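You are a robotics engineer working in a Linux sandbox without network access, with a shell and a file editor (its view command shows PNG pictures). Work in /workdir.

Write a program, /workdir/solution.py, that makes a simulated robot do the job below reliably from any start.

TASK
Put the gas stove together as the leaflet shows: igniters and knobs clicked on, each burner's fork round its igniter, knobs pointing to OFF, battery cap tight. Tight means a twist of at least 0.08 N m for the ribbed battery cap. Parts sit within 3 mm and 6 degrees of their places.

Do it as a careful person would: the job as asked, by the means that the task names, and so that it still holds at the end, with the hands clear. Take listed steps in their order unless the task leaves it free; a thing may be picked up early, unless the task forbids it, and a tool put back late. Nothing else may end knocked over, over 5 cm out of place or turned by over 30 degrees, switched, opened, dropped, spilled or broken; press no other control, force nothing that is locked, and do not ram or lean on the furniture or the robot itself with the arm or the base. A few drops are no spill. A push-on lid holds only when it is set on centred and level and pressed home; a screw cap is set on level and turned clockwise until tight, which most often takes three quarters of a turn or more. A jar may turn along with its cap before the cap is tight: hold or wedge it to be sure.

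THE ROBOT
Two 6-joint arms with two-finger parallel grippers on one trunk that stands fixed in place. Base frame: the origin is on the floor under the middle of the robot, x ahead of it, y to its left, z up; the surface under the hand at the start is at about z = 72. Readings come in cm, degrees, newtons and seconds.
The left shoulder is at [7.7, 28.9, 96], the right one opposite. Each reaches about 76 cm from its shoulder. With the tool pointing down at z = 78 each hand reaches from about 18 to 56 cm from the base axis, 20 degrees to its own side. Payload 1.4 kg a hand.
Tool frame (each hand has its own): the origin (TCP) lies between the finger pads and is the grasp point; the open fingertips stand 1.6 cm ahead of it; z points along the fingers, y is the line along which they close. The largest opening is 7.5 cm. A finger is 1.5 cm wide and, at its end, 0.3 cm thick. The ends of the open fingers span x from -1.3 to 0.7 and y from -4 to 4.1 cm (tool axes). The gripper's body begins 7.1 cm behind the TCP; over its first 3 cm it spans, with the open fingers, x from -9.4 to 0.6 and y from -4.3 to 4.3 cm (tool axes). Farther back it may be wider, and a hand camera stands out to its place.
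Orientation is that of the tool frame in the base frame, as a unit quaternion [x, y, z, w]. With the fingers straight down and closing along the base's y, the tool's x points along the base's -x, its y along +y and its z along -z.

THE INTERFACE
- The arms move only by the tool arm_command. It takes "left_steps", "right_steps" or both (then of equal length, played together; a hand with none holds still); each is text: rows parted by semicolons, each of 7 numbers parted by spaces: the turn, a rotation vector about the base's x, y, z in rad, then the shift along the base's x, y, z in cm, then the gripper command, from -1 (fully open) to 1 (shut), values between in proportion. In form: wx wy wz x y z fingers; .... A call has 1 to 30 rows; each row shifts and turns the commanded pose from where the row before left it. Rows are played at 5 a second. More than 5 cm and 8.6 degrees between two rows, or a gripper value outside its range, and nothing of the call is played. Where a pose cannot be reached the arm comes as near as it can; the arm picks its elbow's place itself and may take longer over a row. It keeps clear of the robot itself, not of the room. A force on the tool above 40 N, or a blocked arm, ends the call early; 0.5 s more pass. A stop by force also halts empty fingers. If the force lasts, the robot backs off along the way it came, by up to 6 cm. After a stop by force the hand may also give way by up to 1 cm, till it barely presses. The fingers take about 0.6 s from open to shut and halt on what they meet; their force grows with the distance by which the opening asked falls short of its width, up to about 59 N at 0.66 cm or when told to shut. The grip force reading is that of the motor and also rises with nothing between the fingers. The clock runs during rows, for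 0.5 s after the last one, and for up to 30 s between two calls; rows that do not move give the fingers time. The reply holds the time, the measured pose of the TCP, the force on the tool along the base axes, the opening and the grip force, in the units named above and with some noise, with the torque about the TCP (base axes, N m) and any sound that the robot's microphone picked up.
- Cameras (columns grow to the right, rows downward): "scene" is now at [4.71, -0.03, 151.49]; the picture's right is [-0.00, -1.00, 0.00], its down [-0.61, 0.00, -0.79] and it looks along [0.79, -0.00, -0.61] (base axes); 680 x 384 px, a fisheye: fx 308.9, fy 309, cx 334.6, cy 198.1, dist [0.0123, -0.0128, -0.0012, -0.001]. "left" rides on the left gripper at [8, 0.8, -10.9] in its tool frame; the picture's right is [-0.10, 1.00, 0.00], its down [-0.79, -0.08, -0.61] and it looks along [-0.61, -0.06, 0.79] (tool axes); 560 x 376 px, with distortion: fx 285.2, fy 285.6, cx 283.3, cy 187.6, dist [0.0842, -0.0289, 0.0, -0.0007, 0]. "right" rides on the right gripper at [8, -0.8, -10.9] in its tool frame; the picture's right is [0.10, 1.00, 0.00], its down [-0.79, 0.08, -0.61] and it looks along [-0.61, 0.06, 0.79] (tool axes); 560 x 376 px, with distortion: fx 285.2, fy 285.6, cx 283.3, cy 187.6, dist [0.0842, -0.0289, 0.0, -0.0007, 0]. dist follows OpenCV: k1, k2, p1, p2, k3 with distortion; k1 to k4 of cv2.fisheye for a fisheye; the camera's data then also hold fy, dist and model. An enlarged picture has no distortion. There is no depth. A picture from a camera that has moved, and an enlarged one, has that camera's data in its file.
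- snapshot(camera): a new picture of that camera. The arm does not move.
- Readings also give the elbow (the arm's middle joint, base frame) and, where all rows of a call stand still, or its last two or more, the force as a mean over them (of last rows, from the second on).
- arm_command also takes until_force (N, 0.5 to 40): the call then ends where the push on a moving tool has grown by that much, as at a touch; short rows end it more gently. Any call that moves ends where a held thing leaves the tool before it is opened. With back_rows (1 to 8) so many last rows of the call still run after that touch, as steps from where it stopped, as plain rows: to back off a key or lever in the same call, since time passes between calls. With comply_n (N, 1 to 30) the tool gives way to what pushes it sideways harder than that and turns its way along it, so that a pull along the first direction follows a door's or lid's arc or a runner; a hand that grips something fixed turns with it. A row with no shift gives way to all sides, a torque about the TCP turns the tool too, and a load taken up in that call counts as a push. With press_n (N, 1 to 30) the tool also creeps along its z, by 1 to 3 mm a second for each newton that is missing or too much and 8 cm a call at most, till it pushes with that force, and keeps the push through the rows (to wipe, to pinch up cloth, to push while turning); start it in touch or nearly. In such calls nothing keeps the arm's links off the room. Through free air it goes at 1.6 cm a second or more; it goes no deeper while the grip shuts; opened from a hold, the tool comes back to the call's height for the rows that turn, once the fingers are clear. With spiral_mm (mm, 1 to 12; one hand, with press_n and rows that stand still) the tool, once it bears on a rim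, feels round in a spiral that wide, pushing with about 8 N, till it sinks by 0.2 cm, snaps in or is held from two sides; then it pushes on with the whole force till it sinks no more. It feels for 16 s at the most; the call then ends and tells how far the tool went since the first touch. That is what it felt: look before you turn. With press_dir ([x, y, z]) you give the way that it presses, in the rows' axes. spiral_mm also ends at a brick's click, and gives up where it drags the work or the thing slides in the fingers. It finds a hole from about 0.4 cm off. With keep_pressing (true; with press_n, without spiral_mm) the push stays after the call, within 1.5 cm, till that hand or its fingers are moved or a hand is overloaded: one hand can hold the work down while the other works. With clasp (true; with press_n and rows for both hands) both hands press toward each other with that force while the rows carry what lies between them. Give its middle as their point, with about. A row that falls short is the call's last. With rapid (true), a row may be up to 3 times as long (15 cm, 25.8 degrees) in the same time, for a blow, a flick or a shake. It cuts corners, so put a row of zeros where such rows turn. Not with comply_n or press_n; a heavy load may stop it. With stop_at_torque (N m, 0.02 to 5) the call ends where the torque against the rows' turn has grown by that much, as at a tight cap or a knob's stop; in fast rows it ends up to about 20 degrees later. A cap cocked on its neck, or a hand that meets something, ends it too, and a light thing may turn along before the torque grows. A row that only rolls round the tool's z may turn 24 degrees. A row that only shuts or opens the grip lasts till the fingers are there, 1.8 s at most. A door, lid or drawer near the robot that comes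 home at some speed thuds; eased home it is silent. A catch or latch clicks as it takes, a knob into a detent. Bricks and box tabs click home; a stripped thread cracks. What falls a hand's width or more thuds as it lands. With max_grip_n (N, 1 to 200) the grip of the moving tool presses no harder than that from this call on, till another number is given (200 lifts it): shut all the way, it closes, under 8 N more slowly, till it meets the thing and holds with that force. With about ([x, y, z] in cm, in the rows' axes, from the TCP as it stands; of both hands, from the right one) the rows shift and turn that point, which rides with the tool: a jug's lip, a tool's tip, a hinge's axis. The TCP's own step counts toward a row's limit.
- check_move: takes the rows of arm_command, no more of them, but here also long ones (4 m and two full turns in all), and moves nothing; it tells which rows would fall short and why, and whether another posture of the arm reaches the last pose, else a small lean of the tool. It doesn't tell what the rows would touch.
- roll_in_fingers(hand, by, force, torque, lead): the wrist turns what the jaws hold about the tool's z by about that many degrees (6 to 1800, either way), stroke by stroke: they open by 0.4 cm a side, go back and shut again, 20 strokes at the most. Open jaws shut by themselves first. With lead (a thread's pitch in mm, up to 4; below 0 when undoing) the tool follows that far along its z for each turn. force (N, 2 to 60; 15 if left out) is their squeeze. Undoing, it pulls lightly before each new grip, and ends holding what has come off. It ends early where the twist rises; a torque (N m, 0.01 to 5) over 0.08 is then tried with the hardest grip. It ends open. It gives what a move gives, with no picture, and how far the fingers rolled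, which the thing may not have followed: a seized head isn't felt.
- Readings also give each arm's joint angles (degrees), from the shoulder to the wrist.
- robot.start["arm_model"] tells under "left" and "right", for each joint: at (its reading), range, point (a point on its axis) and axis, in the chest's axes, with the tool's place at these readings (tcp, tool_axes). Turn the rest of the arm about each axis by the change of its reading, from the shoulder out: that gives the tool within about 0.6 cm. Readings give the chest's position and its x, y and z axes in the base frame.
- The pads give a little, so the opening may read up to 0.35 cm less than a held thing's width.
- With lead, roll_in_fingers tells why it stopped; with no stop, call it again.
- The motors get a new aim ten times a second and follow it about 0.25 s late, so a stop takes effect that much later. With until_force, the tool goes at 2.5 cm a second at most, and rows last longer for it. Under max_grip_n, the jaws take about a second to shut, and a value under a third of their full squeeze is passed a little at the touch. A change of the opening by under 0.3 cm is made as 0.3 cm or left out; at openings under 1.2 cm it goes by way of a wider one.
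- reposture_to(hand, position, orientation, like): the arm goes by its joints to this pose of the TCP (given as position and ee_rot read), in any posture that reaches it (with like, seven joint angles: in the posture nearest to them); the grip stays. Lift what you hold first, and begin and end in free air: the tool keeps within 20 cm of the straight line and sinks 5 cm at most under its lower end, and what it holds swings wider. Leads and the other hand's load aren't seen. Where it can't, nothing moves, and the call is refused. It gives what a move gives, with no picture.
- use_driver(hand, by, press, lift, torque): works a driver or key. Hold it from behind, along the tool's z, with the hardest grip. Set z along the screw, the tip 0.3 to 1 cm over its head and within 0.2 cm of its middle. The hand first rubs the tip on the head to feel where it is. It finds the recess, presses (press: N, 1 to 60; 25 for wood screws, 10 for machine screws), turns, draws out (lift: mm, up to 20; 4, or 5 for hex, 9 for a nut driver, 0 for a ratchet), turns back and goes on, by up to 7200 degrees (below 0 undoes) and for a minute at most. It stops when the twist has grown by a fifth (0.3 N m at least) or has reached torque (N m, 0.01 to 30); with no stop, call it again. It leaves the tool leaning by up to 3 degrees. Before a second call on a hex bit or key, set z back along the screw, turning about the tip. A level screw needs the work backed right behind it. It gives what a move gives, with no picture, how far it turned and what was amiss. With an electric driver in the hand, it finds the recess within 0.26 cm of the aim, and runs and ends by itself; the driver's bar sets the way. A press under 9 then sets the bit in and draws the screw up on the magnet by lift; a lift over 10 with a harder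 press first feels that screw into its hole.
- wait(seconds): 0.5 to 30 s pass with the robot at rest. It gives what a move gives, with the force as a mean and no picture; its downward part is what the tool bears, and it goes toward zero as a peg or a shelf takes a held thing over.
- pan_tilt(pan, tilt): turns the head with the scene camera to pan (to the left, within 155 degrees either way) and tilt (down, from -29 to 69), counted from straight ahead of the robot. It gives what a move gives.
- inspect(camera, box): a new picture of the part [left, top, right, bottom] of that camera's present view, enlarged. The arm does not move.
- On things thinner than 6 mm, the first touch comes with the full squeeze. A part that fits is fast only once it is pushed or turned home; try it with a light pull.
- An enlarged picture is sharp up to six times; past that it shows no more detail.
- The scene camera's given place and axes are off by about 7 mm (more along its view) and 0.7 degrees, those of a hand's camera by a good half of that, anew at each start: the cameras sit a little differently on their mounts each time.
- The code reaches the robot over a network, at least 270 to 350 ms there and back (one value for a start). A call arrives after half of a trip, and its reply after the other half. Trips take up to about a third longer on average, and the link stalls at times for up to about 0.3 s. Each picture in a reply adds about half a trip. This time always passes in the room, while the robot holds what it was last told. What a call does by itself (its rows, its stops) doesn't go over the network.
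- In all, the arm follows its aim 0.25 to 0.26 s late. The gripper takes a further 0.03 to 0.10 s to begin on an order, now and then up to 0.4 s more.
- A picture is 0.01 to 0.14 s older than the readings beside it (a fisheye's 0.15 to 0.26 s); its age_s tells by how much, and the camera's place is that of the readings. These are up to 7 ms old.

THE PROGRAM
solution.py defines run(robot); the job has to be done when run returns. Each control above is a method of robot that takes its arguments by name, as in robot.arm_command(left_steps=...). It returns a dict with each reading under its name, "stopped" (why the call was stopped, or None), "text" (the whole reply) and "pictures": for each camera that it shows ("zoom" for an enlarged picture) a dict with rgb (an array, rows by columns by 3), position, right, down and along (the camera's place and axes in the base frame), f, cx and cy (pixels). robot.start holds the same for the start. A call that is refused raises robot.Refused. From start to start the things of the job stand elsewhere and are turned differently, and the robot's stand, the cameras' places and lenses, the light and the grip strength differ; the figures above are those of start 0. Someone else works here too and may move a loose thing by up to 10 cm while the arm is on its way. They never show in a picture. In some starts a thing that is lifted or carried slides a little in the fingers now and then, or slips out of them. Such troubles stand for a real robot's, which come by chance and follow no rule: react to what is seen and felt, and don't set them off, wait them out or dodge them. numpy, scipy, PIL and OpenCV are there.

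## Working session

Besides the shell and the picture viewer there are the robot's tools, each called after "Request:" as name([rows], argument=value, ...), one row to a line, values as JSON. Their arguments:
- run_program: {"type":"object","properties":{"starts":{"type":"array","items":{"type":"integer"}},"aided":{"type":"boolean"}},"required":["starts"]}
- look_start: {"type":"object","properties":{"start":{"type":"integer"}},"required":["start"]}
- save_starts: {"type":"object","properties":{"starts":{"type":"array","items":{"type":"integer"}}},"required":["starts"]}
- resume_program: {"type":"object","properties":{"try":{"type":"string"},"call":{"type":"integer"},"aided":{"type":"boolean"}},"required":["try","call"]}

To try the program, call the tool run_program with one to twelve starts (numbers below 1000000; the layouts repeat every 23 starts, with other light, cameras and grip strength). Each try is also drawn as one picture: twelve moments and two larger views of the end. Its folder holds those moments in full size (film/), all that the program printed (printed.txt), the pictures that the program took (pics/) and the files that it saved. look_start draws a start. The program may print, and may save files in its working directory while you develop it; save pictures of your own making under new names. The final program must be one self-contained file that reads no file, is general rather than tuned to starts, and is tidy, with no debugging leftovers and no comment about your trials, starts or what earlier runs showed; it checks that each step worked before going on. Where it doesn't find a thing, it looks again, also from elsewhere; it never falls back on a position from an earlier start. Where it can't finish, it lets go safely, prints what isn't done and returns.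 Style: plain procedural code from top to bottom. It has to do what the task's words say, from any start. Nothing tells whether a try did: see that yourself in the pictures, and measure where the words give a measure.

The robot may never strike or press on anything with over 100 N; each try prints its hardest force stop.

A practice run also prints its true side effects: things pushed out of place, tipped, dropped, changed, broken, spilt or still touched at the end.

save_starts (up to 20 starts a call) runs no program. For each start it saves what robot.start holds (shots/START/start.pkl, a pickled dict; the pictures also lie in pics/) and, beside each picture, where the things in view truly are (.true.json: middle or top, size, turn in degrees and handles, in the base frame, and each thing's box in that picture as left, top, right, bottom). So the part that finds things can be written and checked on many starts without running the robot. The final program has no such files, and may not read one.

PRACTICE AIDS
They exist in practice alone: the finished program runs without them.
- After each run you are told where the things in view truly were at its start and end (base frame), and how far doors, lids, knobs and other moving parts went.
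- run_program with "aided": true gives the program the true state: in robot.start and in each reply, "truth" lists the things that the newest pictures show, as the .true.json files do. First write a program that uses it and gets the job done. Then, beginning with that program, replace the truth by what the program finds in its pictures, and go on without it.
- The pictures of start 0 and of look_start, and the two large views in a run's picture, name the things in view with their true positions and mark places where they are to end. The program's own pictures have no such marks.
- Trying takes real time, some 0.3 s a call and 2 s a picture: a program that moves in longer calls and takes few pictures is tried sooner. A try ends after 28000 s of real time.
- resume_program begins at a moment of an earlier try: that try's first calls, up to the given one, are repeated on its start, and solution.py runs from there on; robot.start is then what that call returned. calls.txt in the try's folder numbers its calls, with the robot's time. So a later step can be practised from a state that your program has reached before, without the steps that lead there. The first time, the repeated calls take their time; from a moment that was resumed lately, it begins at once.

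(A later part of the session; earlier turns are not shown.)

```bash
cd /workdir && wc -l src/* && cat src/a_base* src/b_shape* src/c_parts*
```

```text
   72 src/a_base.py
   88 src/b_shape.py
  156 src/c_parts.py
  141 src/d_vision.py
  158 src/e_find.py
  256 src/f_arm.py
  152 src/g_see.py
  150 src/h_plan.py
  228 src/i_handle.py
   87 src/z_run.py
 1488 total
"""Assemble the gas stove in the order of its leaflet. Lengths are in cm and angles in degrees."""
import cv2
import numpy as np
from scipy.spatial.transform import Rotation

UP = np.array([0., 0., 1.])
TABLE = 72.
SIDE = {'left': 1, 'right': -1}


class Setback(Exception):
    """A step did not go as it should."""


# ---------------------------------------------------------------- frames

def turn(vector):
    return Rotation.from_rotvec(np.radians(vector)).as_matrix()


def turn_of(R):
    return np.degrees(Rotation.from_matrix(R).as_rotvec())


def frame(position=(0, 0, 0), R=np.eye(3)):
    T = np.eye(4)
    T[:3, :3], T[:3, 3] = R, position
    return T


def upright(position, yaw=0.):
    return frame(position, turn(UP * yaw))


def inverse(T):
    return frame(-T[:3, :3].T @ T[:3, 3], T[:3, :3].T)


def apply(T, points):
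    return np.asarray(points, float) @ T[:3, :3].T + T[:3, 3]


def twist(x, pivot=np.zeros(3)):
    """The motion that turns by x[:3] about the pivot and shifts by x[3:]."""
    R = turn(x[:3])
    return frame(pivot - R @ pivot + x[3:], R)


def twist_of(T, pivot=np.zeros(3)):
    return np.r_[turn_of(T[:3, :3]), apply(T, pivot) - pivot]


def yaw_of(T):
    return np.degrees(np.arctan2(T[1, 0], T[0, 0]))


def lean_of(T):
    return np.degrees(np.arccos(np.clip(T[2, 2], -1, 1)))


def wrap(angle, period=360):
    return (angle + period / 2) % period - period / 2


def length(vector):
    return np.linalg.norm(vector, axis=-1)


def spread(*deviations):
    return np.diag(np.square(np.array(deviations, float)))


# ---------------------------------------------------------------- shapes

GRAIN = .02


def raster(polygon):
    """A polygon as a bitmap, slightly shrunk so that its own edges never hide behind it."""
    polygon = np.array(polygon, float)
    corner = polygon.min(0) - .2
    cells = np.round((polygon - corner) / GRAIN).astype(np.int32)
    bitmap = np.zeros(cells.max(0)[::-1] + 10, np.uint8)
    cv2.fillPoly(bitmap, [cells], 1)
    return corner, cv2.erode(bitmap, np.ones((5, 5))) > 0


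def make_shape(colour, radius, height, profile=None, plates=(), rings=(), walls=(), lines=(), period=0, axes=((0, 0),)):
    """profile: (r, z) polygon turned about each of the axes; plates: ((a, z) polygon, half thickness, yaw, offset).
    rings (x, y, r, z, side), walls (x, y, r, z0, z1) and lines (start, end, side) are the edges that pictures show.
    A side of 1 or -1 keeps an edge only where it faces toward or away from the eye. Of a black shape
    only the outline shows, and its painted lines, whose side is None."""
    step = np.clip(radius / 14, .12, .5)
    points, tangents, sides = [], [], []
    for x, y, r, z, side in rings:
        a = np.linspace(0, 2 * np.pi, max(20, int(2 * np.pi * r / step)), endpoint=False)
        points.append(np.c_[x + r * np.cos(a), y + r * np.sin(a), z + 0 * a])
        tangents.append(np.c_[-np.sin(a), np.cos(a), 0 * a])
        sides += [side] * len(a)
    for start, end, side in lines:
        along = np.subtract(end, start)
        count = max(2, int(length(along) / step))
        points.append(start + np.outer((np.arange(count) + .5) / count, along))
        tangents.append(np.tile(along / length(along), (count, 1)))
        sides += [side] * count
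    return dict(colour=colour, radius=radius, height=height, period=period, walls=walls, axes=axes,
                points=np.vstack(points), tangents=np.vstack(tangents),
                sides=np.array([side or 0 for side in sides]), painted=np.array([side is None for side in sides]),
                profile=profile and raster(profile),
                plates=[(raster(polygon), half, turn(UP * yaw), offset) for polygon, half, yaw, offset in plates])


def lookup(bitmap, a, z):
    corner, cells = bitmap
    return cells[np.clip(((z - corner[1]) / GRAIN + .5).astype(int), 0, cells.shape[0] - 1),
                 np.clip(((a - corner[0]) / GRAIN + .5).astype(int), 0, cells.shape[1] - 1)]


def inside(shape, points):
    hit = (points[..., 2] > 0) & (points[..., 2] < shape['height']) & (length(points[..., :2]) < shape['radius'] + 2)
    near = points[hit]
    solid = np.zeros(len(near), bool)
    for axis in shape['axes'] if shape['profile'] else ():
        solid |= lookup(shape['profile'], length(near[:, :2] - axis), near[:, 2])
    for bitmap, half, R, offset in shape['plates']:
        local = near @ R
        solid |= (np.abs(local[:, 1] - offset) < half - .04) & lookup(bitmap, local[:, 0], local[:, 2])
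    hit[hit] = solid
    return hit


def blocked(shape, points, eye, sense=1):
    """Whether the shape lies between the points and the eye (sense 1) or behind the points (sense -1)."""
    rays = eye - points
    rays *= sense / length(rays)[:, None]
    steps = np.r_[np.arange(.12, 2, .1), np.arange(2, 17, .25)]
    return inside(shape, points[:, None] + steps[:, None] * rays[:, None]).any(1)


def edges(shape, eye):
    """Points and tangents of the edges that an eye sees, in the shape's frame."""
    away = (eye - shape['points'])[:, :2]
    facing = np.sum(np.cross(shape['tangents'], UP)[:, :2] * away, 1) / length(away)
    keep = (shape['sides'] == 0) | (shape['sides'] * facing > .15)
    points, tangents = [shape['points'][keep]], [shape['tangents'][keep]]
    for x, y, r, z0, z1 in shape['walls']:
        away = eye[:2] - (x, y)
        z = np.linspace(z0, z1, max(2, int((z1 - z0) / .12)) + 2)[1:-1]
        for sense in (1, -1):
            a = np.arctan2(away[1], away[0]) + sense * np.arccos(min(1, r / length(away)))
            points.append(np.c_[x + r * np.cos(a) + 0 * z, y + r * np.sin(a) + 0 * z, z])
            tangents.append(np.tile(UP, (len(z), 1)))
    points, tangents = np.vstack(points), np.vstack(tangents)
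    seen = ~blocked(shape, points, eye)
    if shape['colour'] == 'black':
        painted = np.r_[shape['painted'][keep], np.zeros(len(points) - keep.sum(), bool)]
        seen &= painted | ~blocked(shape, points, eye, -1)
    return points[seen], tangents[seen]


def centred(*items):
    return [(0, 0, *item) for item in items]


def box(a0, a1, z0, z1):
    return [(a0, z0), (a1, z0), (a1, z1), (a0, z1)]


def path(corners, side=0):
    return [(start, end, side) for start, end in zip(corners, corners[1:])]


def plate_edges(outline, half, yaw):
    lines = [line for y in (half, -half) for line in path([(a, y, z) for a, z in outline])]
    lines += [((a, -half, z), (a, half, z), 0) for a, z in outline[1:-1]]
    return [(turn(UP * yaw) @ start, turn(UP * yaw) @ end, side) for start, end, side in lines]


# The stove's frame: x to its right, y to its back, the origin on the table under its middle.
TOP, BURNER_X, BURNER_Y, PANEL_Y, FOOT = 6.2, 10., 3.72, -8.088, 5.55
IGNITER_Y = {-1: BURNER_Y - 3.76, 1: BURNER_Y - 3.165}


def stove_shape():
    rings = [(0, PANEL_Y, 1.035, TOP, 1), (0, PANEL_Y, 1.035, TOP + .74, -1)]
    walls = [(0, PANEL_Y, 1.035, TOP + .1, TOP + .64)]
    for side in (-1, 1):
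        x, y = side * BURNER_X, BURNER_Y
        rings += [(x, y, 5.966, TOP, 0), (x, y, 5.966, 3.2, -1), (x, y, 1.613, 5.155, 0), (x, y, .955, 5.005, 0),
                  (x, IGNITER_Y[side], .807, 4.765, 0), (x, IGNITER_Y[side], .34, 4.665, 0),
                  (x, PANEL_Y, 1.455, TOP + .71, -1)]
        walls.append((x, PANEL_Y, .3, TOP + .9, TOP + 1.6))
        for foot in [(x + a, y + b, .778) for a in (-FOOT, FOOT) for b in (-FOOT, FOOT)]:
            rings += [(*foot, TOP, 1), (*foot, TOP + .455, -1)]
            walls.append((*foot, TOP + .05, TOP + .4))
    rim = path([(20.39, -12, 6.1), (20.39, 12, 6.1)], -1) + path([(19, 13, 6.1), (-19, 13, 6.1)], -1)
    rim += path([(-20.39, 12, 6.1), (-20.39, -12, 6.1)], -1)
    well = [(0, 0), (9.2, 0), (9.2, TOP), (5.97, TOP), (5.97, 3.2), (1.61, 3.2), (1.61, 5.15), (1.1, 5.15), (1.1, 3), (0, 3)]
    return make_shape('light', 23, TOP, well, [(box(-20.4, 20.4, 0, TOP), 5, 0, -8)], rings, walls, rim, 360,
                      ((-BURNER_X, BURNER_Y), (BURNER_X, BURNER_Y)))


def head_shape(r):
    fork = [line for side in (1, -1) for line in path(
        [(side * .62, .1 - r, 2.3), (side * .62, -1.37 - r, 2.3), (side * 1.08, -1.37 - r, 2.3), (side * 1.08, .3 - r, 2.3)])]
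    profile = [(.95, 0), (1.5, 0), (1.5, 1.3), (r, 1.3), (r, 2.3), (r - .75, 2.3), (r - .75, 2.6), (r - .95, 2.8),
               (r - 1.15, 2.8), (r - 1.15, 2.3), (.95, 2.3)]
    return make_shape('light', r, 2.8, profile, [(box(r - .3, r + 1.37, 1.3, 2.3), .23, -90, y) for y in (.85, -.85)],
                      centred((r, 2.3, 0), (r - 1.16, 2.8, 0), (.94, 2.3, 0)), lines=fork, period=360)


def flame_ring_shape(r):
    return make_shape('brass', r, 1.3, box(r - .57, r, 0, 1.3), walls=centred((r, 0, 1.26)),
                      rings=centred((r - .04, 1.3, -1), (r, 1.26, 1), (r, 0, 1), (r - .56, 1.3, 1), (r - .57, 0, -1)))


def cap_shape(r):
    return make_shape('black', r, 1.5, [(0, 0), (r - .9, 0), (r - .9, .5), (r, .5), (r, 1.25), (0, 1.5)],
                      rings=centred((r, 1.25, 0), (r, .5, 0)), walls=centred((r, .5, 1.25)))


def knob_shape():
    fin = [(-1.59, .92), (-1.59, 2.6), (1.59, 2.6), (1.59, .92)]
    pointer = path([(.17, -1.5, 2.61), (.17, -.14, 2.61), (-.17, -.14, 2.61), (-.17, -1.5, 2.61)], None)
    pointer += [((x, -1.62, 1.2), (x, -1.62, 2.45), None) for x in (.17, -.17)]
    return make_shape('black', 1.785, 2.6, box(0, 1.785, 0, .92), [(box(-1.59, 1.59, .5, 2.6), .45, 90, 0)],
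                      centred((1.785, 0, 0), (1.785, .92, 0)), centred((1.785, 0, .92)),
                      plate_edges(fin, .45, 90) + pointer, 360)


def support_shape():
    prong = [(8.24, 2.38), (8.24, 4.9), (2.22, 4.9), (2.22, 4.07), (7.21, 4.07), (7.21, 2.38)]
    yaws = (45, 135, 225, 315)
    plates = [(outline, half, yaw, 0) for yaw in yaws for outline, half in ((prong, .284), (box(7.52, 8.18, 0, 2), .33))]
    return make_shape('black', 8.27, 4.9, box(7.37, 8.274, 1.75, 2.38), plates,
                      centred(*[(r, z, 0) for r in (7.37, 8.274) for z in (1.75, 2.38)]),
                      [(x, y, .39, .3, 1.75) for x in (-FOOT, FOOT) for y in (-FOOT, FOOT)],
                      [line for yaw in yaws for line in plate_edges(prong, .284, yaw)], 90)


def fingers_shape(opening):
    outline = [(-4.32, .167, -2.54), (-.84, 0, 1.48), (.47, 0, 1.56), (.47, .29, 1.56), (.47, .77, -1.1), (.47, 1.59, -3.04)]
    return make_shape('light', 1, 0, lines=[line for side in (1, -1) for line in
                                            path([(x, side * (opening / 2 + y), z) for x, y, z in outline])])


RACK_CORNERS = [(-12, -2), (12, -2), (12, 2), (-12, 2), (-12, -2)]
SHAPES = {
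    'stove': stove_shape(),
    'rack': make_shape('brass', 11, 2, plates=[(box(-12, 12, 0, 2), 2, 0, 0)], period=180,
                       lines=path([(*c, 1.97) for c in RACK_CORNERS]) + path([(*c, 0) for c in RACK_CORNERS], 1)),
    'igniter': make_shape('light', .5, 4.8, [(0, 0), (.3, 0), (.3, 1.03), (.5, 1.03), (.5, 3.9), (.3, 4.3), (.1, 4.3),
                                             (.1, 4.8), (0, 4.8)],
                          rings=centred((.17, .03, 1), (.518, 1.03, 1), (.3, 4.345, 0), (.1, 4.83, -1)),
                          walls=centred((.3, .25, 1.03), (.518, 1.03, 3.9), (.1, 4.4, 4.8))),
    'mixer tube': make_shape('brass', .9, 4, box(.66, .9, 0, 4), walls=centred((.9, .1, 3.9)),
                             rings=centred((.88, 3.97, -1), (.66, 4, 0), (.9, .1, 1))),
    'battery': make_shape('brass', .7, 5, box(0, .7, 0, 4.85), walls=centred((.7, 0, 4.85)),
                          rings=centred((.7, 4.85, 0), (.7, 3.2, 1), (.7, 0, 1))),
    'drip ring': make_shape('light', 6.8, 1.8, [(4.58, 0), (5.9, 0), (5.9, 1.1), (6.8, 1.1), (6.8, 1.8), (6.48, 1.8), (4.58, .3)],
                            rings=centred((4.58, 0, -1), (4.58, .29, 0), (5.68, 1.15, -1), (6.79, 1.8, 0), (6.79, 1.09, 1))),
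    'large burner head': head_shape(2.893), 'small burner head': head_shape(2.293),
    'large flame ring': flame_ring_shape(2.846), 'small flame ring': flame_ring_shape(2.246),
    'large burner cap': cap_shape(2.925), 'small burner cap': cap_shape(2.325),
    'bezel': make_shape('light', 2.3, .8, [(1.51, 0), (2.28, 0), (2.28, .72), (2.2, .8), (1.59, .8), (1.51, .72)],
                        rings=centred((2.2, .8, 0), (2.28, .72, 1), (2.28, 0, 1), (1.59, .8, 0), (1.51, .72, -1), (1.51, 0, -1))),
    'knob': knob_shape(),
    'battery cap': make_shape('black', 1.45, 2.6, [(0, 0), (1.45, 0), (1.45, 2.35), (1.27, 2.6), (0, 2.6)],
                              rings=centred((1.45, 0, 0), (1.45, 2.35, 0), (1.27, 2.6, 0)), walls=centred((1.45, 0, 2.35))),
    'pan support': support_shape(),
}
ON_TABLE = ['rack', 'battery cap', *2 * ['drip ring', 'bezel', 'knob', 'pan support'],
            *[size + part for size in ('large ', 'small ') for part in ('burner head', 'flame ring', 'burner cap')]]
IN_RACK = [('mixer tube', (-10, 0, .6)), ('igniter', (-5, 0, 1)), ('battery', (0, 0, .6)), ('igniter', (5, 0, 1)),
           ('mixer tube', (10, 0, .6))]
# Convex pieces of a finger: x, z, and how far its inner and outer faces lie from the jaw's plane.
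FINGER_PIECES = [[(-.86, 1.5, 0, .32), (.48, 1.58, 0, .32), (.48, -1.1, 0, .8), (-4.4, -2.5, .1, 1.9), (.48, -3, 0, 1.65)],
                 [(-4.4, -2.5, .1, 1.9), (.48, -3, 0, 1.65), (-9.9, -4, 0, 2.9), (-9.9, -8, 0, 2.9), (.6, -8, 0, 2.6)],
                 [(x, z, -4, .6) for x in (-9.4, .6) for z in (-6.3, -9)]]


def handling(width, tip, mouths=(), hover=1., weight=.3, grip=25, push=0, aim=.07, stop=0., steep=60, play=2.2, rests=False):
    """How a part is handled. tip: the fingertips' height over its bottom; mouths: how high over its seat it meets a rim;
    hover: how high it must be to clear what it goes over; push: the force for a click; aim: the miss allowed;
    stop: how high over its seat it is let go; steep: the tool's greatest tilt; play: how much wider the fingers open;
    rests: whether the fingertips come to rest on something before they shut."""
    return dict(width=width, tip=tip, mouths=mouths, hover=hover, weight=weight, grip=grip, push=push, aim=aim, stop=stop,
                steep=steep, play=play, rests=rests or not tip)


HANDLING = {
    'igniter': handling(1., 1.9, [.97], 3., .05, 45, 16, .05),
    'mixer tube': handling(1.8, 2.3, [1.95], 3.6, .15),
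    'drip ring': handling(.75, .5, [1.1], 4.8, .6, 45, aim=.1, stop=.6, steep=0, play=1.1),
    'large burner head': handling(5.79, 0, [2.05], 3.6, .8), 'small burner head': handling(4.59, 0, [2.05], 3.6, .5),
    'large flame ring': handling(5.69, 0, [.5], 2.4, .7), 'small flame ring': handling(4.49, 0, [.5], 2.4, .5),
    'large burner cap': handling(5.85, 0, [.5], 2., .7, aim=.1), 'small burner cap': handling(4.65, 0, [.5], 2., .5, aim=.1),
    'bezel': handling(4.56, 0, [.71], 2.7, .1),
    'battery': handling(1.4, 3.4, [3.75], 5.3, .25, stop=.7),
    'knob': handling(1., .92, [.8], 2.5, .15, 45, 16, steep=30, play=1.4, rests=True),
    'battery cap': handling(2.9, 1., [2., .74], 3., .1, 15, steep=35),
    'pan support': handling(.57, 3.8, [.45], 3., 3.2, 55, aim=.1),
}
# How parts are gripped that are only brought nearer.
FETCHING = {kind: part for kind, part in HANDLING.items() if not part['tip'] or kind == 'pan support'}
FETCHING.update({'knob': handling(3.57, 0, weight=.15, play=1.6), 'battery cap': handling(2.9, 1.6, weight=.1, grip=15)})


def seat_of(kind, side):
    """Where a part belongs in the stove's frame, on its left (side -1) or right (side 1)."""
    x = side * BURNER_X
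    places = {'igniter': (x, IGNITER_Y.get(side), 3.8), 'tube': (x, BURNER_Y, 3.2), 'drip ring': (x, BURNER_Y, 5.1),
              'head': (x, BURNER_Y, 5.16), 'flame ring': (x, BURNER_Y, 7.46), 'burner cap': (x, BURNER_Y, 8.26),
              'bezel': (x, PANEL_Y, TOP), 'knob': (x, PANEL_Y, 7.1), 'battery': (0, PANEL_Y, 3.19),
              'battery cap': (0, PANEL_Y, TOP), 'support': (x, BURNER_Y, TOP)}
    return next(frame(place) for name, place in places.items() if kind.endswith(name))
```

```bash
cd /workdir && cat src/d_vision* src/e_find*
```

```text
# ---------------------------------------------------------------- pictures

def read_picture(data):
    R = Rotation.from_matrix(np.column_stack([data['right'], data['down'], data['along']])).as_matrix()
    rgb = np.asarray(data['rgb'], np.float32)
    return dict(pose=frame(data['position'], R), focus=np.array([data['f'], data.get('fy', data['f'])]),
                middle=np.array([data['cx'], data['cy']]), dist=data.get('dist'), model=data.get('model'),
                rgb=cv2.GaussianBlur(rgb, (0, 0), .8), size=np.array(rgb.shape[1::-1]),
                raw=np.asarray(data['rgb'], np.uint8),  # dev
                hidden=np.zeros(rgb.shape[:2], np.uint8))


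def lens(picture, points):
    """Pixels of points given in the camera's frame."""
    xy = points[..., :2] / np.maximum(points[..., 2:], 1e-2)
    r2, k = np.sum(xy * xy, -1, keepdims=True), picture['dist']
    if picture['model'] == 'fisheye':
        r = np.sqrt(r2) + 1e-9
        t2 = np.arctan(r) ** 2
        xy = xy * np.sqrt(t2) * (1 + t2 * (k[0] + t2 * (k[1] + t2 * (k[2] + t2 * k[3])))) / r
    elif picture['model'] == 'radial':
        r2, p = np.minimum(r2, 2.2), np.array([k[3], k[2]])
        xy = xy * (1 + r2 * (k[0] + r2 * (k[1] + r2 * k[4])) + 2 * np.clip(xy @ p, -.01, .01)[..., None]) + r2 * p
    return xy * picture['focus'] + picture['middle']


def project(picture, points):
    return lens(picture, apply(inverse(picture['pose']), points))


def in_view(picture, pixels):
    cell = np.clip(pixels + .5, 0, picture['size'] - 1).astype(int)
    within = ((pixels > 3) & (pixels < picture['size'] - 4)).all(-1)
    return within & (picture['hidden'][cell[..., 1], cell[..., 0]] == 0)


def normals(picture, points, tangents):
    pixels = project(picture, points)
    along = project(picture, points + .01 * tangents) - pixels
    return pixels, along[:, ::-1] * (-1, 1) / (length(along)[:, None] + 1e-12)


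def direction_of(across):
    return np.round(np.arctan2(across[:, 1], across[:, 0]) / (np.pi / 8)).astype(int) % 8


def edge_maps(picture, blur):
    """How strongly each pixel lies on an edge, for eight directions of the edge's normal."""
    if 'edges' not in picture:
        gx, gy = (cv2.Sobel(picture['rgb'], cv2.CV_32F, *order) / 8 for order in ((1, 0), (0, 1)))
        xx, xy, yy = (gx * gx).sum(2), (gx * gy).sum(2), (gy * gy).sum(2)
        strength, angle = np.sqrt(xx + yy), np.arctan2(2 * xy, xx - yy) / 2
        strength = strength / (strength + 10)
        picture['edges'] = [np.where(picture['hidden'], .06, strength * np.cos(angle - k * np.pi / 8) ** 8)
                            .astype(np.float32) for k in range(8)]
    grow = np.ones((2 * int(blur / 2 + .5) + 1,) * 2)
    return np.array([cv2.GaussianBlur(cv2.dilate(layer, grow), (0, 0), blur * .7) for layer in picture['edges']])


def find_edges(picture, pixels, across, reach):
    """Along each normal, the offset of the best edge within reach, and whether there is one."""
    offsets = np.arange(-reach - 1, reach + 1.01, .5)
    line = (pixels[:, None] + offsets[:, None] * across[:, None]).astype(np.float32)
    colours = cv2.remap(picture['rgb'], line[..., 0], line[..., 1], cv2.INTER_CUBIC, borderMode=cv2.BORDER_REPLICATE)
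    slope = length(colours[:, 2:] - colours[:, :-2])
    before, here, after = slope[:, :-2], slope[:, 1:-1], slope[:, 2:]
    offsets = offsets[2:-2]
    merit = np.where((here > before) & (here >= after), here * np.exp(-.5 * (offsets / (.6 * reach)) ** 2), 0)
    best = np.arange(len(pixels)), merit.argmax(1)
    fine = .25 * (before - after)[best] / np.minimum((before - 2 * here + after)[best], -1e-6)
    return offsets[best[1]] + np.clip(fine, -.5, .5), (merit[best] > 2.5) & in_view(picture, pixels)


def visible_edges(picture, shape, T, others):
    eye = picture['pose'][:3, 3]
    points, tangents = edges(shape, apply(inverse(T), eye))
    points, tangents = apply(T, points), tangents @ T[:3, :3].T
    seen = apply(inverse(picture['pose']), points)[:, 2] > 3
    for other, place in others:
        seen &= ~blocked(other, apply(inverse(place), points), apply(inverse(place), eye))
    return points[seen], tangents[seen]


def search_pose(picture, points, tangents, doubt, pivot):
    """The motion, drawn from the doubt and narrowed in rounds, that best lays the points on the picture's edges."""
    random = np.random.default_rng(0)
    pixels, across = normals(picture, points, tangents)
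    keep = np.flatnonzero((np.abs(pixels - picture['size'] / 2) < picture['size'] * .6).all(1))
    if len(keep) < 12:
        return np.zeros(6)
    keep = random.permutation(keep)[:220]
    layer = direction_of(across[keep])
    root, weight, view = np.linalg.cholesky(doubt).T, np.linalg.inv(doubt), inverse(picture['pose'])
    tries, blur, scale = random.normal(size=(2000, 6)) @ root * 1.2, None, .4
    tries[0] = 0
    while True:
        moved = (points[keep] - pivot) @ turn(tries[:, :3]).transpose(0, 2, 1) + (pivot + tries[:, None, 3:])
        where = lens(picture, apply(view, moved))
        blur = np.clip(np.median(length(where - pixels[keep])) / 5, 2.5, 12) if blur is None else blur * .6
        cell = np.clip(where + .5, 0, picture['size'] - 1).astype(int)
        score = edge_maps(picture, blur)[layer, cell[..., 1], cell[..., 0]]
        score = np.where((np.abs(cell - where) < 1).all(-1), score, .06).mean(1)
        best = tries[np.argsort(.002 * np.sum(tries @ weight * tries, 1) - score)[:20]]
        if blur < 1.6:
            return best[0]
        tries = np.vstack([best, np.repeat(best, 45, 0) + random.normal(size=(900, 6)) @ root * scale])
        scale *= .5


def fit_pose(picture, shape, T, doubt, others=(), pivot=None, search=True):
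    """Fit a shape's pose to the picture, from T with the given covariance of twists about the pivot.
    Gives the pose, the share of its edges that the picture confirms, and the doubt that is left."""
    pivot = apply(T, UP * shape['height'] / 2) if pivot is None else pivot
    x, start = np.zeros(6), T
    if search:
        x = search_pose(picture, *visible_edges(picture, shape, T, others), doubt, pivot)
    zoom = np.clip(picture['focus'][0] / 600, 1, 1.6)
    # Blur and shading shift an outline slightly, so its size tells the distance only roughly.
    depth = np.r_[0, 0, 0, pivot - picture['pose'][:3, 3]] * .025 / max(shape['radius'], shape['height'] / 2)
    for reach in np.array([5, 3.5, 2.5, 2.5]) * zoom:
        T = twist(x, pivot) @ start
        if reach > 3 * zoom:
            points, tangents = visible_edges(picture, shape, T, others)
            points, tangents = apply(start @ inverse(T), points), tangents @ T[:3, :3] @ start[:3, :3].T
        if len(points) < 12:
            return start, 0., doubt
        pixels, across = normals(picture, apply(twist(x, pivot), points), tangents @ turn(x[:3]).T)
        offsets, found = find_edges(picture, pixels, across, reach)
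        goal = pixels + offsets[:, None] * across
        for _ in range(3):
            misses = [np.sum((project(picture, apply(twist(x + dx, pivot), points)) - goal) * across, 1)[found]
                      for dx in np.vstack([np.zeros(6), 1e-3 * np.eye(6)])]
            slopes = (np.array(misses[1:]) - misses[0]) / 1e-3
            trust = 1 / (1 + (misses[0] / (.25 * reach)) ** 2) / zoom ** 2
            information = slopes * trust @ slopes.T
            evidence = information @ x - slopes @ (trust * misses[0])
            x = np.linalg.solve(information + np.linalg.inv(doubt + np.outer(depth, depth)), evidence)
    share = np.sum(np.abs(misses[0]) < .8 * zoom) / max(in_view(picture, pixels).sum(), 25)
    x = doubt @ np.linalg.solve(doubt + np.outer(depth, depth), x)
    information = np.linalg.solve(np.eye(6) + information @ np.outer(depth, depth), information)
    return twist(x, pivot) @ start, share, np.linalg.inv(information + np.linalg.inv(doubt))
# ---------------------------------------------------------------- finding things

def colours(picture):
    """Masks of the table, and of light, black and brass things, judged against the table's own colour."""
    if 'colours' not in picture:
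        rgb = picture['rgb'] + 2
        green = (rgb[..., 1] > 1.1 * rgb[..., 0]) & (rgb[..., 1] > 1.05 * rgb[..., 2])
        red, light, blue = np.log(rgb / np.median(rgb[green] if green.any() else rgb[0], 0)).transpose(2, 0, 1)
        black, tinted = light < -.8, red - light > .11
        brass = tinted & (blue - red < -.55)
        picture['colours'] = dict(table=~black & ~tinted, black=black & ~brass, brass=brass, light=tinted & ~black & ~brass)
    return picture['colours']


def share_of(picture, colour, points):
    """The share of the points that show a colour; a point out of sight counts as a third."""
    pixels = project(picture, points)
    cell = np.clip(pixels + .5, 0, picture['size'] - 1).astype(int)
    return np.where(in_view(picture, pixels), colours(picture)[colour][cell[..., 1], cell[..., 0]], .33).mean(-1)


def samples(shape):
    """Points that show a shape's colour from above, and points in the air around it."""
    if 'body' not in shape:
        reach = shape['radius'] + 1.4
        points = np.random.default_rng(0).uniform((-reach, -reach, 0), (reach, reach, shape['height']), (60000, 3))
        solid = inside(shape, points)
        upper = ~inside(shape, points + UP * .2) & (points[:, 2] > .4 * shape['height'])
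        shape['body'] = points[solid & (upper | (shape['colour'] == 'black'))][:70]
        beside = [inside(shape, points + .7 * np.array([np.cos(a), np.sin(a), 0])) for a in np.arange(8) * np.pi / 4]
        shape['air'] = points[~solid & np.any(beside, 0)][:200]
    return shape['body'], shape['air']


def likeness(picture, kind, places, yaw):
    """From -1 to 1, how well the colours at these nearby places match a thing of this kind."""
    shape, R = SHAPES[kind], turn(UP * yaw)
    body, air = samples(shape)
    eye = (picture['pose'][:3, 3] - places.mean(0)) @ R
    air = air[~blocked(shape, air, eye) & ~blocked(shape, air, eye, -1)]
    return (share_of(picture, shape['colour'], places[:, None] + body @ R.T)
            + share_of(picture, 'table', places[:, None] + air @ R.T) - 1)


def table_grid(middle, reach, step):
    x, y = np.meshgrid(np.arange(-reach, reach, step), np.arange(-reach, reach, step))
    return np.c_[middle[0] + x.ravel(), middle[1] + y.ravel(), np.full(x.size, TABLE)]


def hide(picture, points, margin):
    """Leave out the part of a picture that lies within these points' outline."""
    points = apply(inverse(picture['pose']), points)
    if (points[:, 2] > 1).sum() > 2:
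        hull = cv2.convexHull(np.clip(lens(picture, points[points[:, 2] > 1]), -9000, 9000).astype(np.int32))
        cv2.fillPoly(picture['hidden'], [hull], 1)
        cv2.polylines(picture['hidden'], [hull], True, 1, 2 * margin)
        picture.pop('edges', None)


def pointer_contrast(picture, T):
    """How much brighter a knob's fin is on the side where its pointer should be."""
    line = np.array([(0, y, 2.6) for y in (-1.3, -.9, -.5, .5, .9, 1.3)])
    cell = np.clip(project(picture, apply(T, line)) + .5, 0, picture['size'] - 1).astype(int)
    brightness = picture['rgb'][cell[:, 1], cell[:, 0], 1]
    return np.log((brightness[:3].mean() + 5) / (brightness[3:].mean() + 5))


def find_fork(picture, kind, T):
    """A burner head's pose, turned so that its fork lies on the picture's edges and on a light colour."""
    along, maps = -SHAPES[kind]['radius'] - np.linspace(.15, 1.3, 6), edge_maps(picture, 1.5)
    prongs, gaps, sides = ([(x, y, 2.3) for x in across for y in along]
                           for across in ((-.85, .85), (-1.6, 0, 1.6), (-1.08, -.62, .62, 1.08)))
    poses, merits = [T @ upright((0, 0, 0), yaw) for yaw in range(0, 360, 3)], []
    for pose in poses:
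        pixels, across = normals(picture, apply(pose, sides), pose[:3, 1])
        cell = np.clip(pixels + .5, 0, picture['size'] - 1).astype(int)
        light = share_of(picture, 'light', apply(pose, prongs)) - share_of(picture, 'light', apply(pose, gaps)) / 2
        merits.append(maps[direction_of(across), cell[:, 1], cell[:, 0]].mean() + light / 2)
    return poses[np.argmax(merits)]


def fit_thing(picture, kind, T, doubt, others=()):
    """As fit_pose, for a loose thing whose fork or pointer may lie another way than T has it."""
    fit = fit_pose(picture, SHAPES[kind], T, doubt, others)
    if kind.endswith('head'):
        turned = find_fork(picture, kind, fit[0])
        if abs(wrap(yaw_of(turned) - yaw_of(fit[0]))) > 5:
            return fit_pose(picture, SHAPES[kind], upright((*turned[:2, 3], T[2, 3]), yaw_of(turned)), doubt / 4, others)
    if kind == 'knob':
        turned = fit_pose(picture, SHAPES[kind], T @ upright((0, 0, 0), 180), doubt, others)
        return max(fit, turned, key=lambda fit: fit[1] + np.clip(pointer_contrast(picture, fit[0]) - 1.2, -1, .1))
    return fit


def refine(picture, kind, place, yaw):
    """The merit and the pose of a thing that stands near a place."""
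    T, share, _ = fit_thing(picture, kind, upright(place, yaw), spread(.2, .2, 15, .4, .4, .1))
    pointer = np.clip(pointer_contrast(picture, T) - 1.2, -1, .1) if kind == 'knob' else 0
    return share + likeness(picture, kind, T[None, :3, 3], yaw_of(T))[0] + pointer, T


def sightings(picture, kind, grid, count):
    """Likely poses of things of a kind on the table, each with its merit."""
    shape, found = SHAPES[kind], []
    step = {'rack': 6, 'pan support': 15}.get(kind, 30)
    for yaw in np.arange(0, 180 if kind == 'knob' else shape['period'] or 1, step):
        body, air = (points @ turn(UP * yaw).T for points in samples(shape))
        places = grid[share_of(picture, shape['colour'], grid[:, None] + body[:3]) > .3]
        places = places[share_of(picture, shape['colour'], places[:, None] + body[:12]) > .5]
        places = places[share_of(picture, 'table', places[:, None] + air[:16]) > .2]
        cells = np.round(places[:, :2] / (.14 * (picture['pose'][2, 3] - TABLE))) @ (1, 1000)
        for cell in np.unique(cells):
            near = places[cells == cell]
            found += [(merit, place, yaw) for merit, place in zip(likeness(picture, kind, near, yaw), near) if merit > .4]
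    chosen = []
    for merit, place, yaw in sorted(found, key=lambda item: -item[0]):
        if len(chosen) < count and all(length(place - other[:3, 3]) > shape['radius'] + 1.5 for _, other in chosen):
            chosen.append(refine(picture, kind, place, yaw))
    return chosen


def find_things(pictures, wanted, grid):
    """Poses of the wanted kinds (a list, with repeats) among the grid's places. Big things are found first
    and then left out of the pictures, so that no piece of them passes for a small thing."""
    things, wanted = [], list(wanted)
    for least, most in ((4, 99), (2, 4), (0, 2)):
        kinds = {kind for kind in wanted if least < SHAPES[kind]['radius'] <= most}
        found = []
        for picture in pictures:
            places = grid[in_view(picture, project(picture, grid))]
            found += [(merit, kind, T) for kind in kinds
                      for merit, T in sightings(picture, kind, places, wanted.count(kind) + 1 + (most < 5))]
        for merit, kind, T in sorted(found, key=lambda item: -item[0]):
            free = all(length(T[:3, 3] - thing['pose'][:3, 3]) > 2.5 for thing in things)
            note('sighting', kind, merit, T[:3, 3], yaw_of(T), free and kind in wanted, level=2)  # dev
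            if merit > 1.1 and kind in wanted and free:
                wanted.remove(kind)
                things.append(dict(kind=kind, pose=T))
                for picture in pictures:
                    hide(picture, apply(T, SHAPES[kind]['points']), 1)
    return things


def find_stove(picture):
    """The stove's rough pose: a light top with two dark wells, and free table in front and at the sides."""
    top = [(x, y, TOP) for x in (-18.5, 0, 18.5) for y in (-11.5, -4, 3.7, 11.5)] + [(x, -4, TOP) for x in (-10, 10)]
    floor = [(x + a, BURNER_Y + b, 3.2) for x in (-10, 10) for a, b in ((-3, 1), (3, 1), (-2, 3.5), (2, 3.5))]
    around = [(x, y, TOP) for x in (-22.5, 22.5) for y in (-8, 0, 10)] + [(x, -14.5, 0) for x in (-18, -14, 14, 18)]
    grid, best = table_grid((50, 0), 80, 1.), (.5, None)
    grid = grid[share_of(picture, 'light', grid[:, None] + np.array(top)[5:7]) > .4]
    for yaw in range(-150, -29, 5):
        merit = sum(share_of(picture, colour, grid[:, None] + np.array(points) @ turn(UP * yaw).T)
                    for colour, points in (('light', top), ('black', floor), ('table', around))) / 3
        if len(grid) and merit.max() > best[0]:
            best = merit.max(), upright(grid[merit > merit.max() - .01].mean(0), yaw)
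    return best[1]
```

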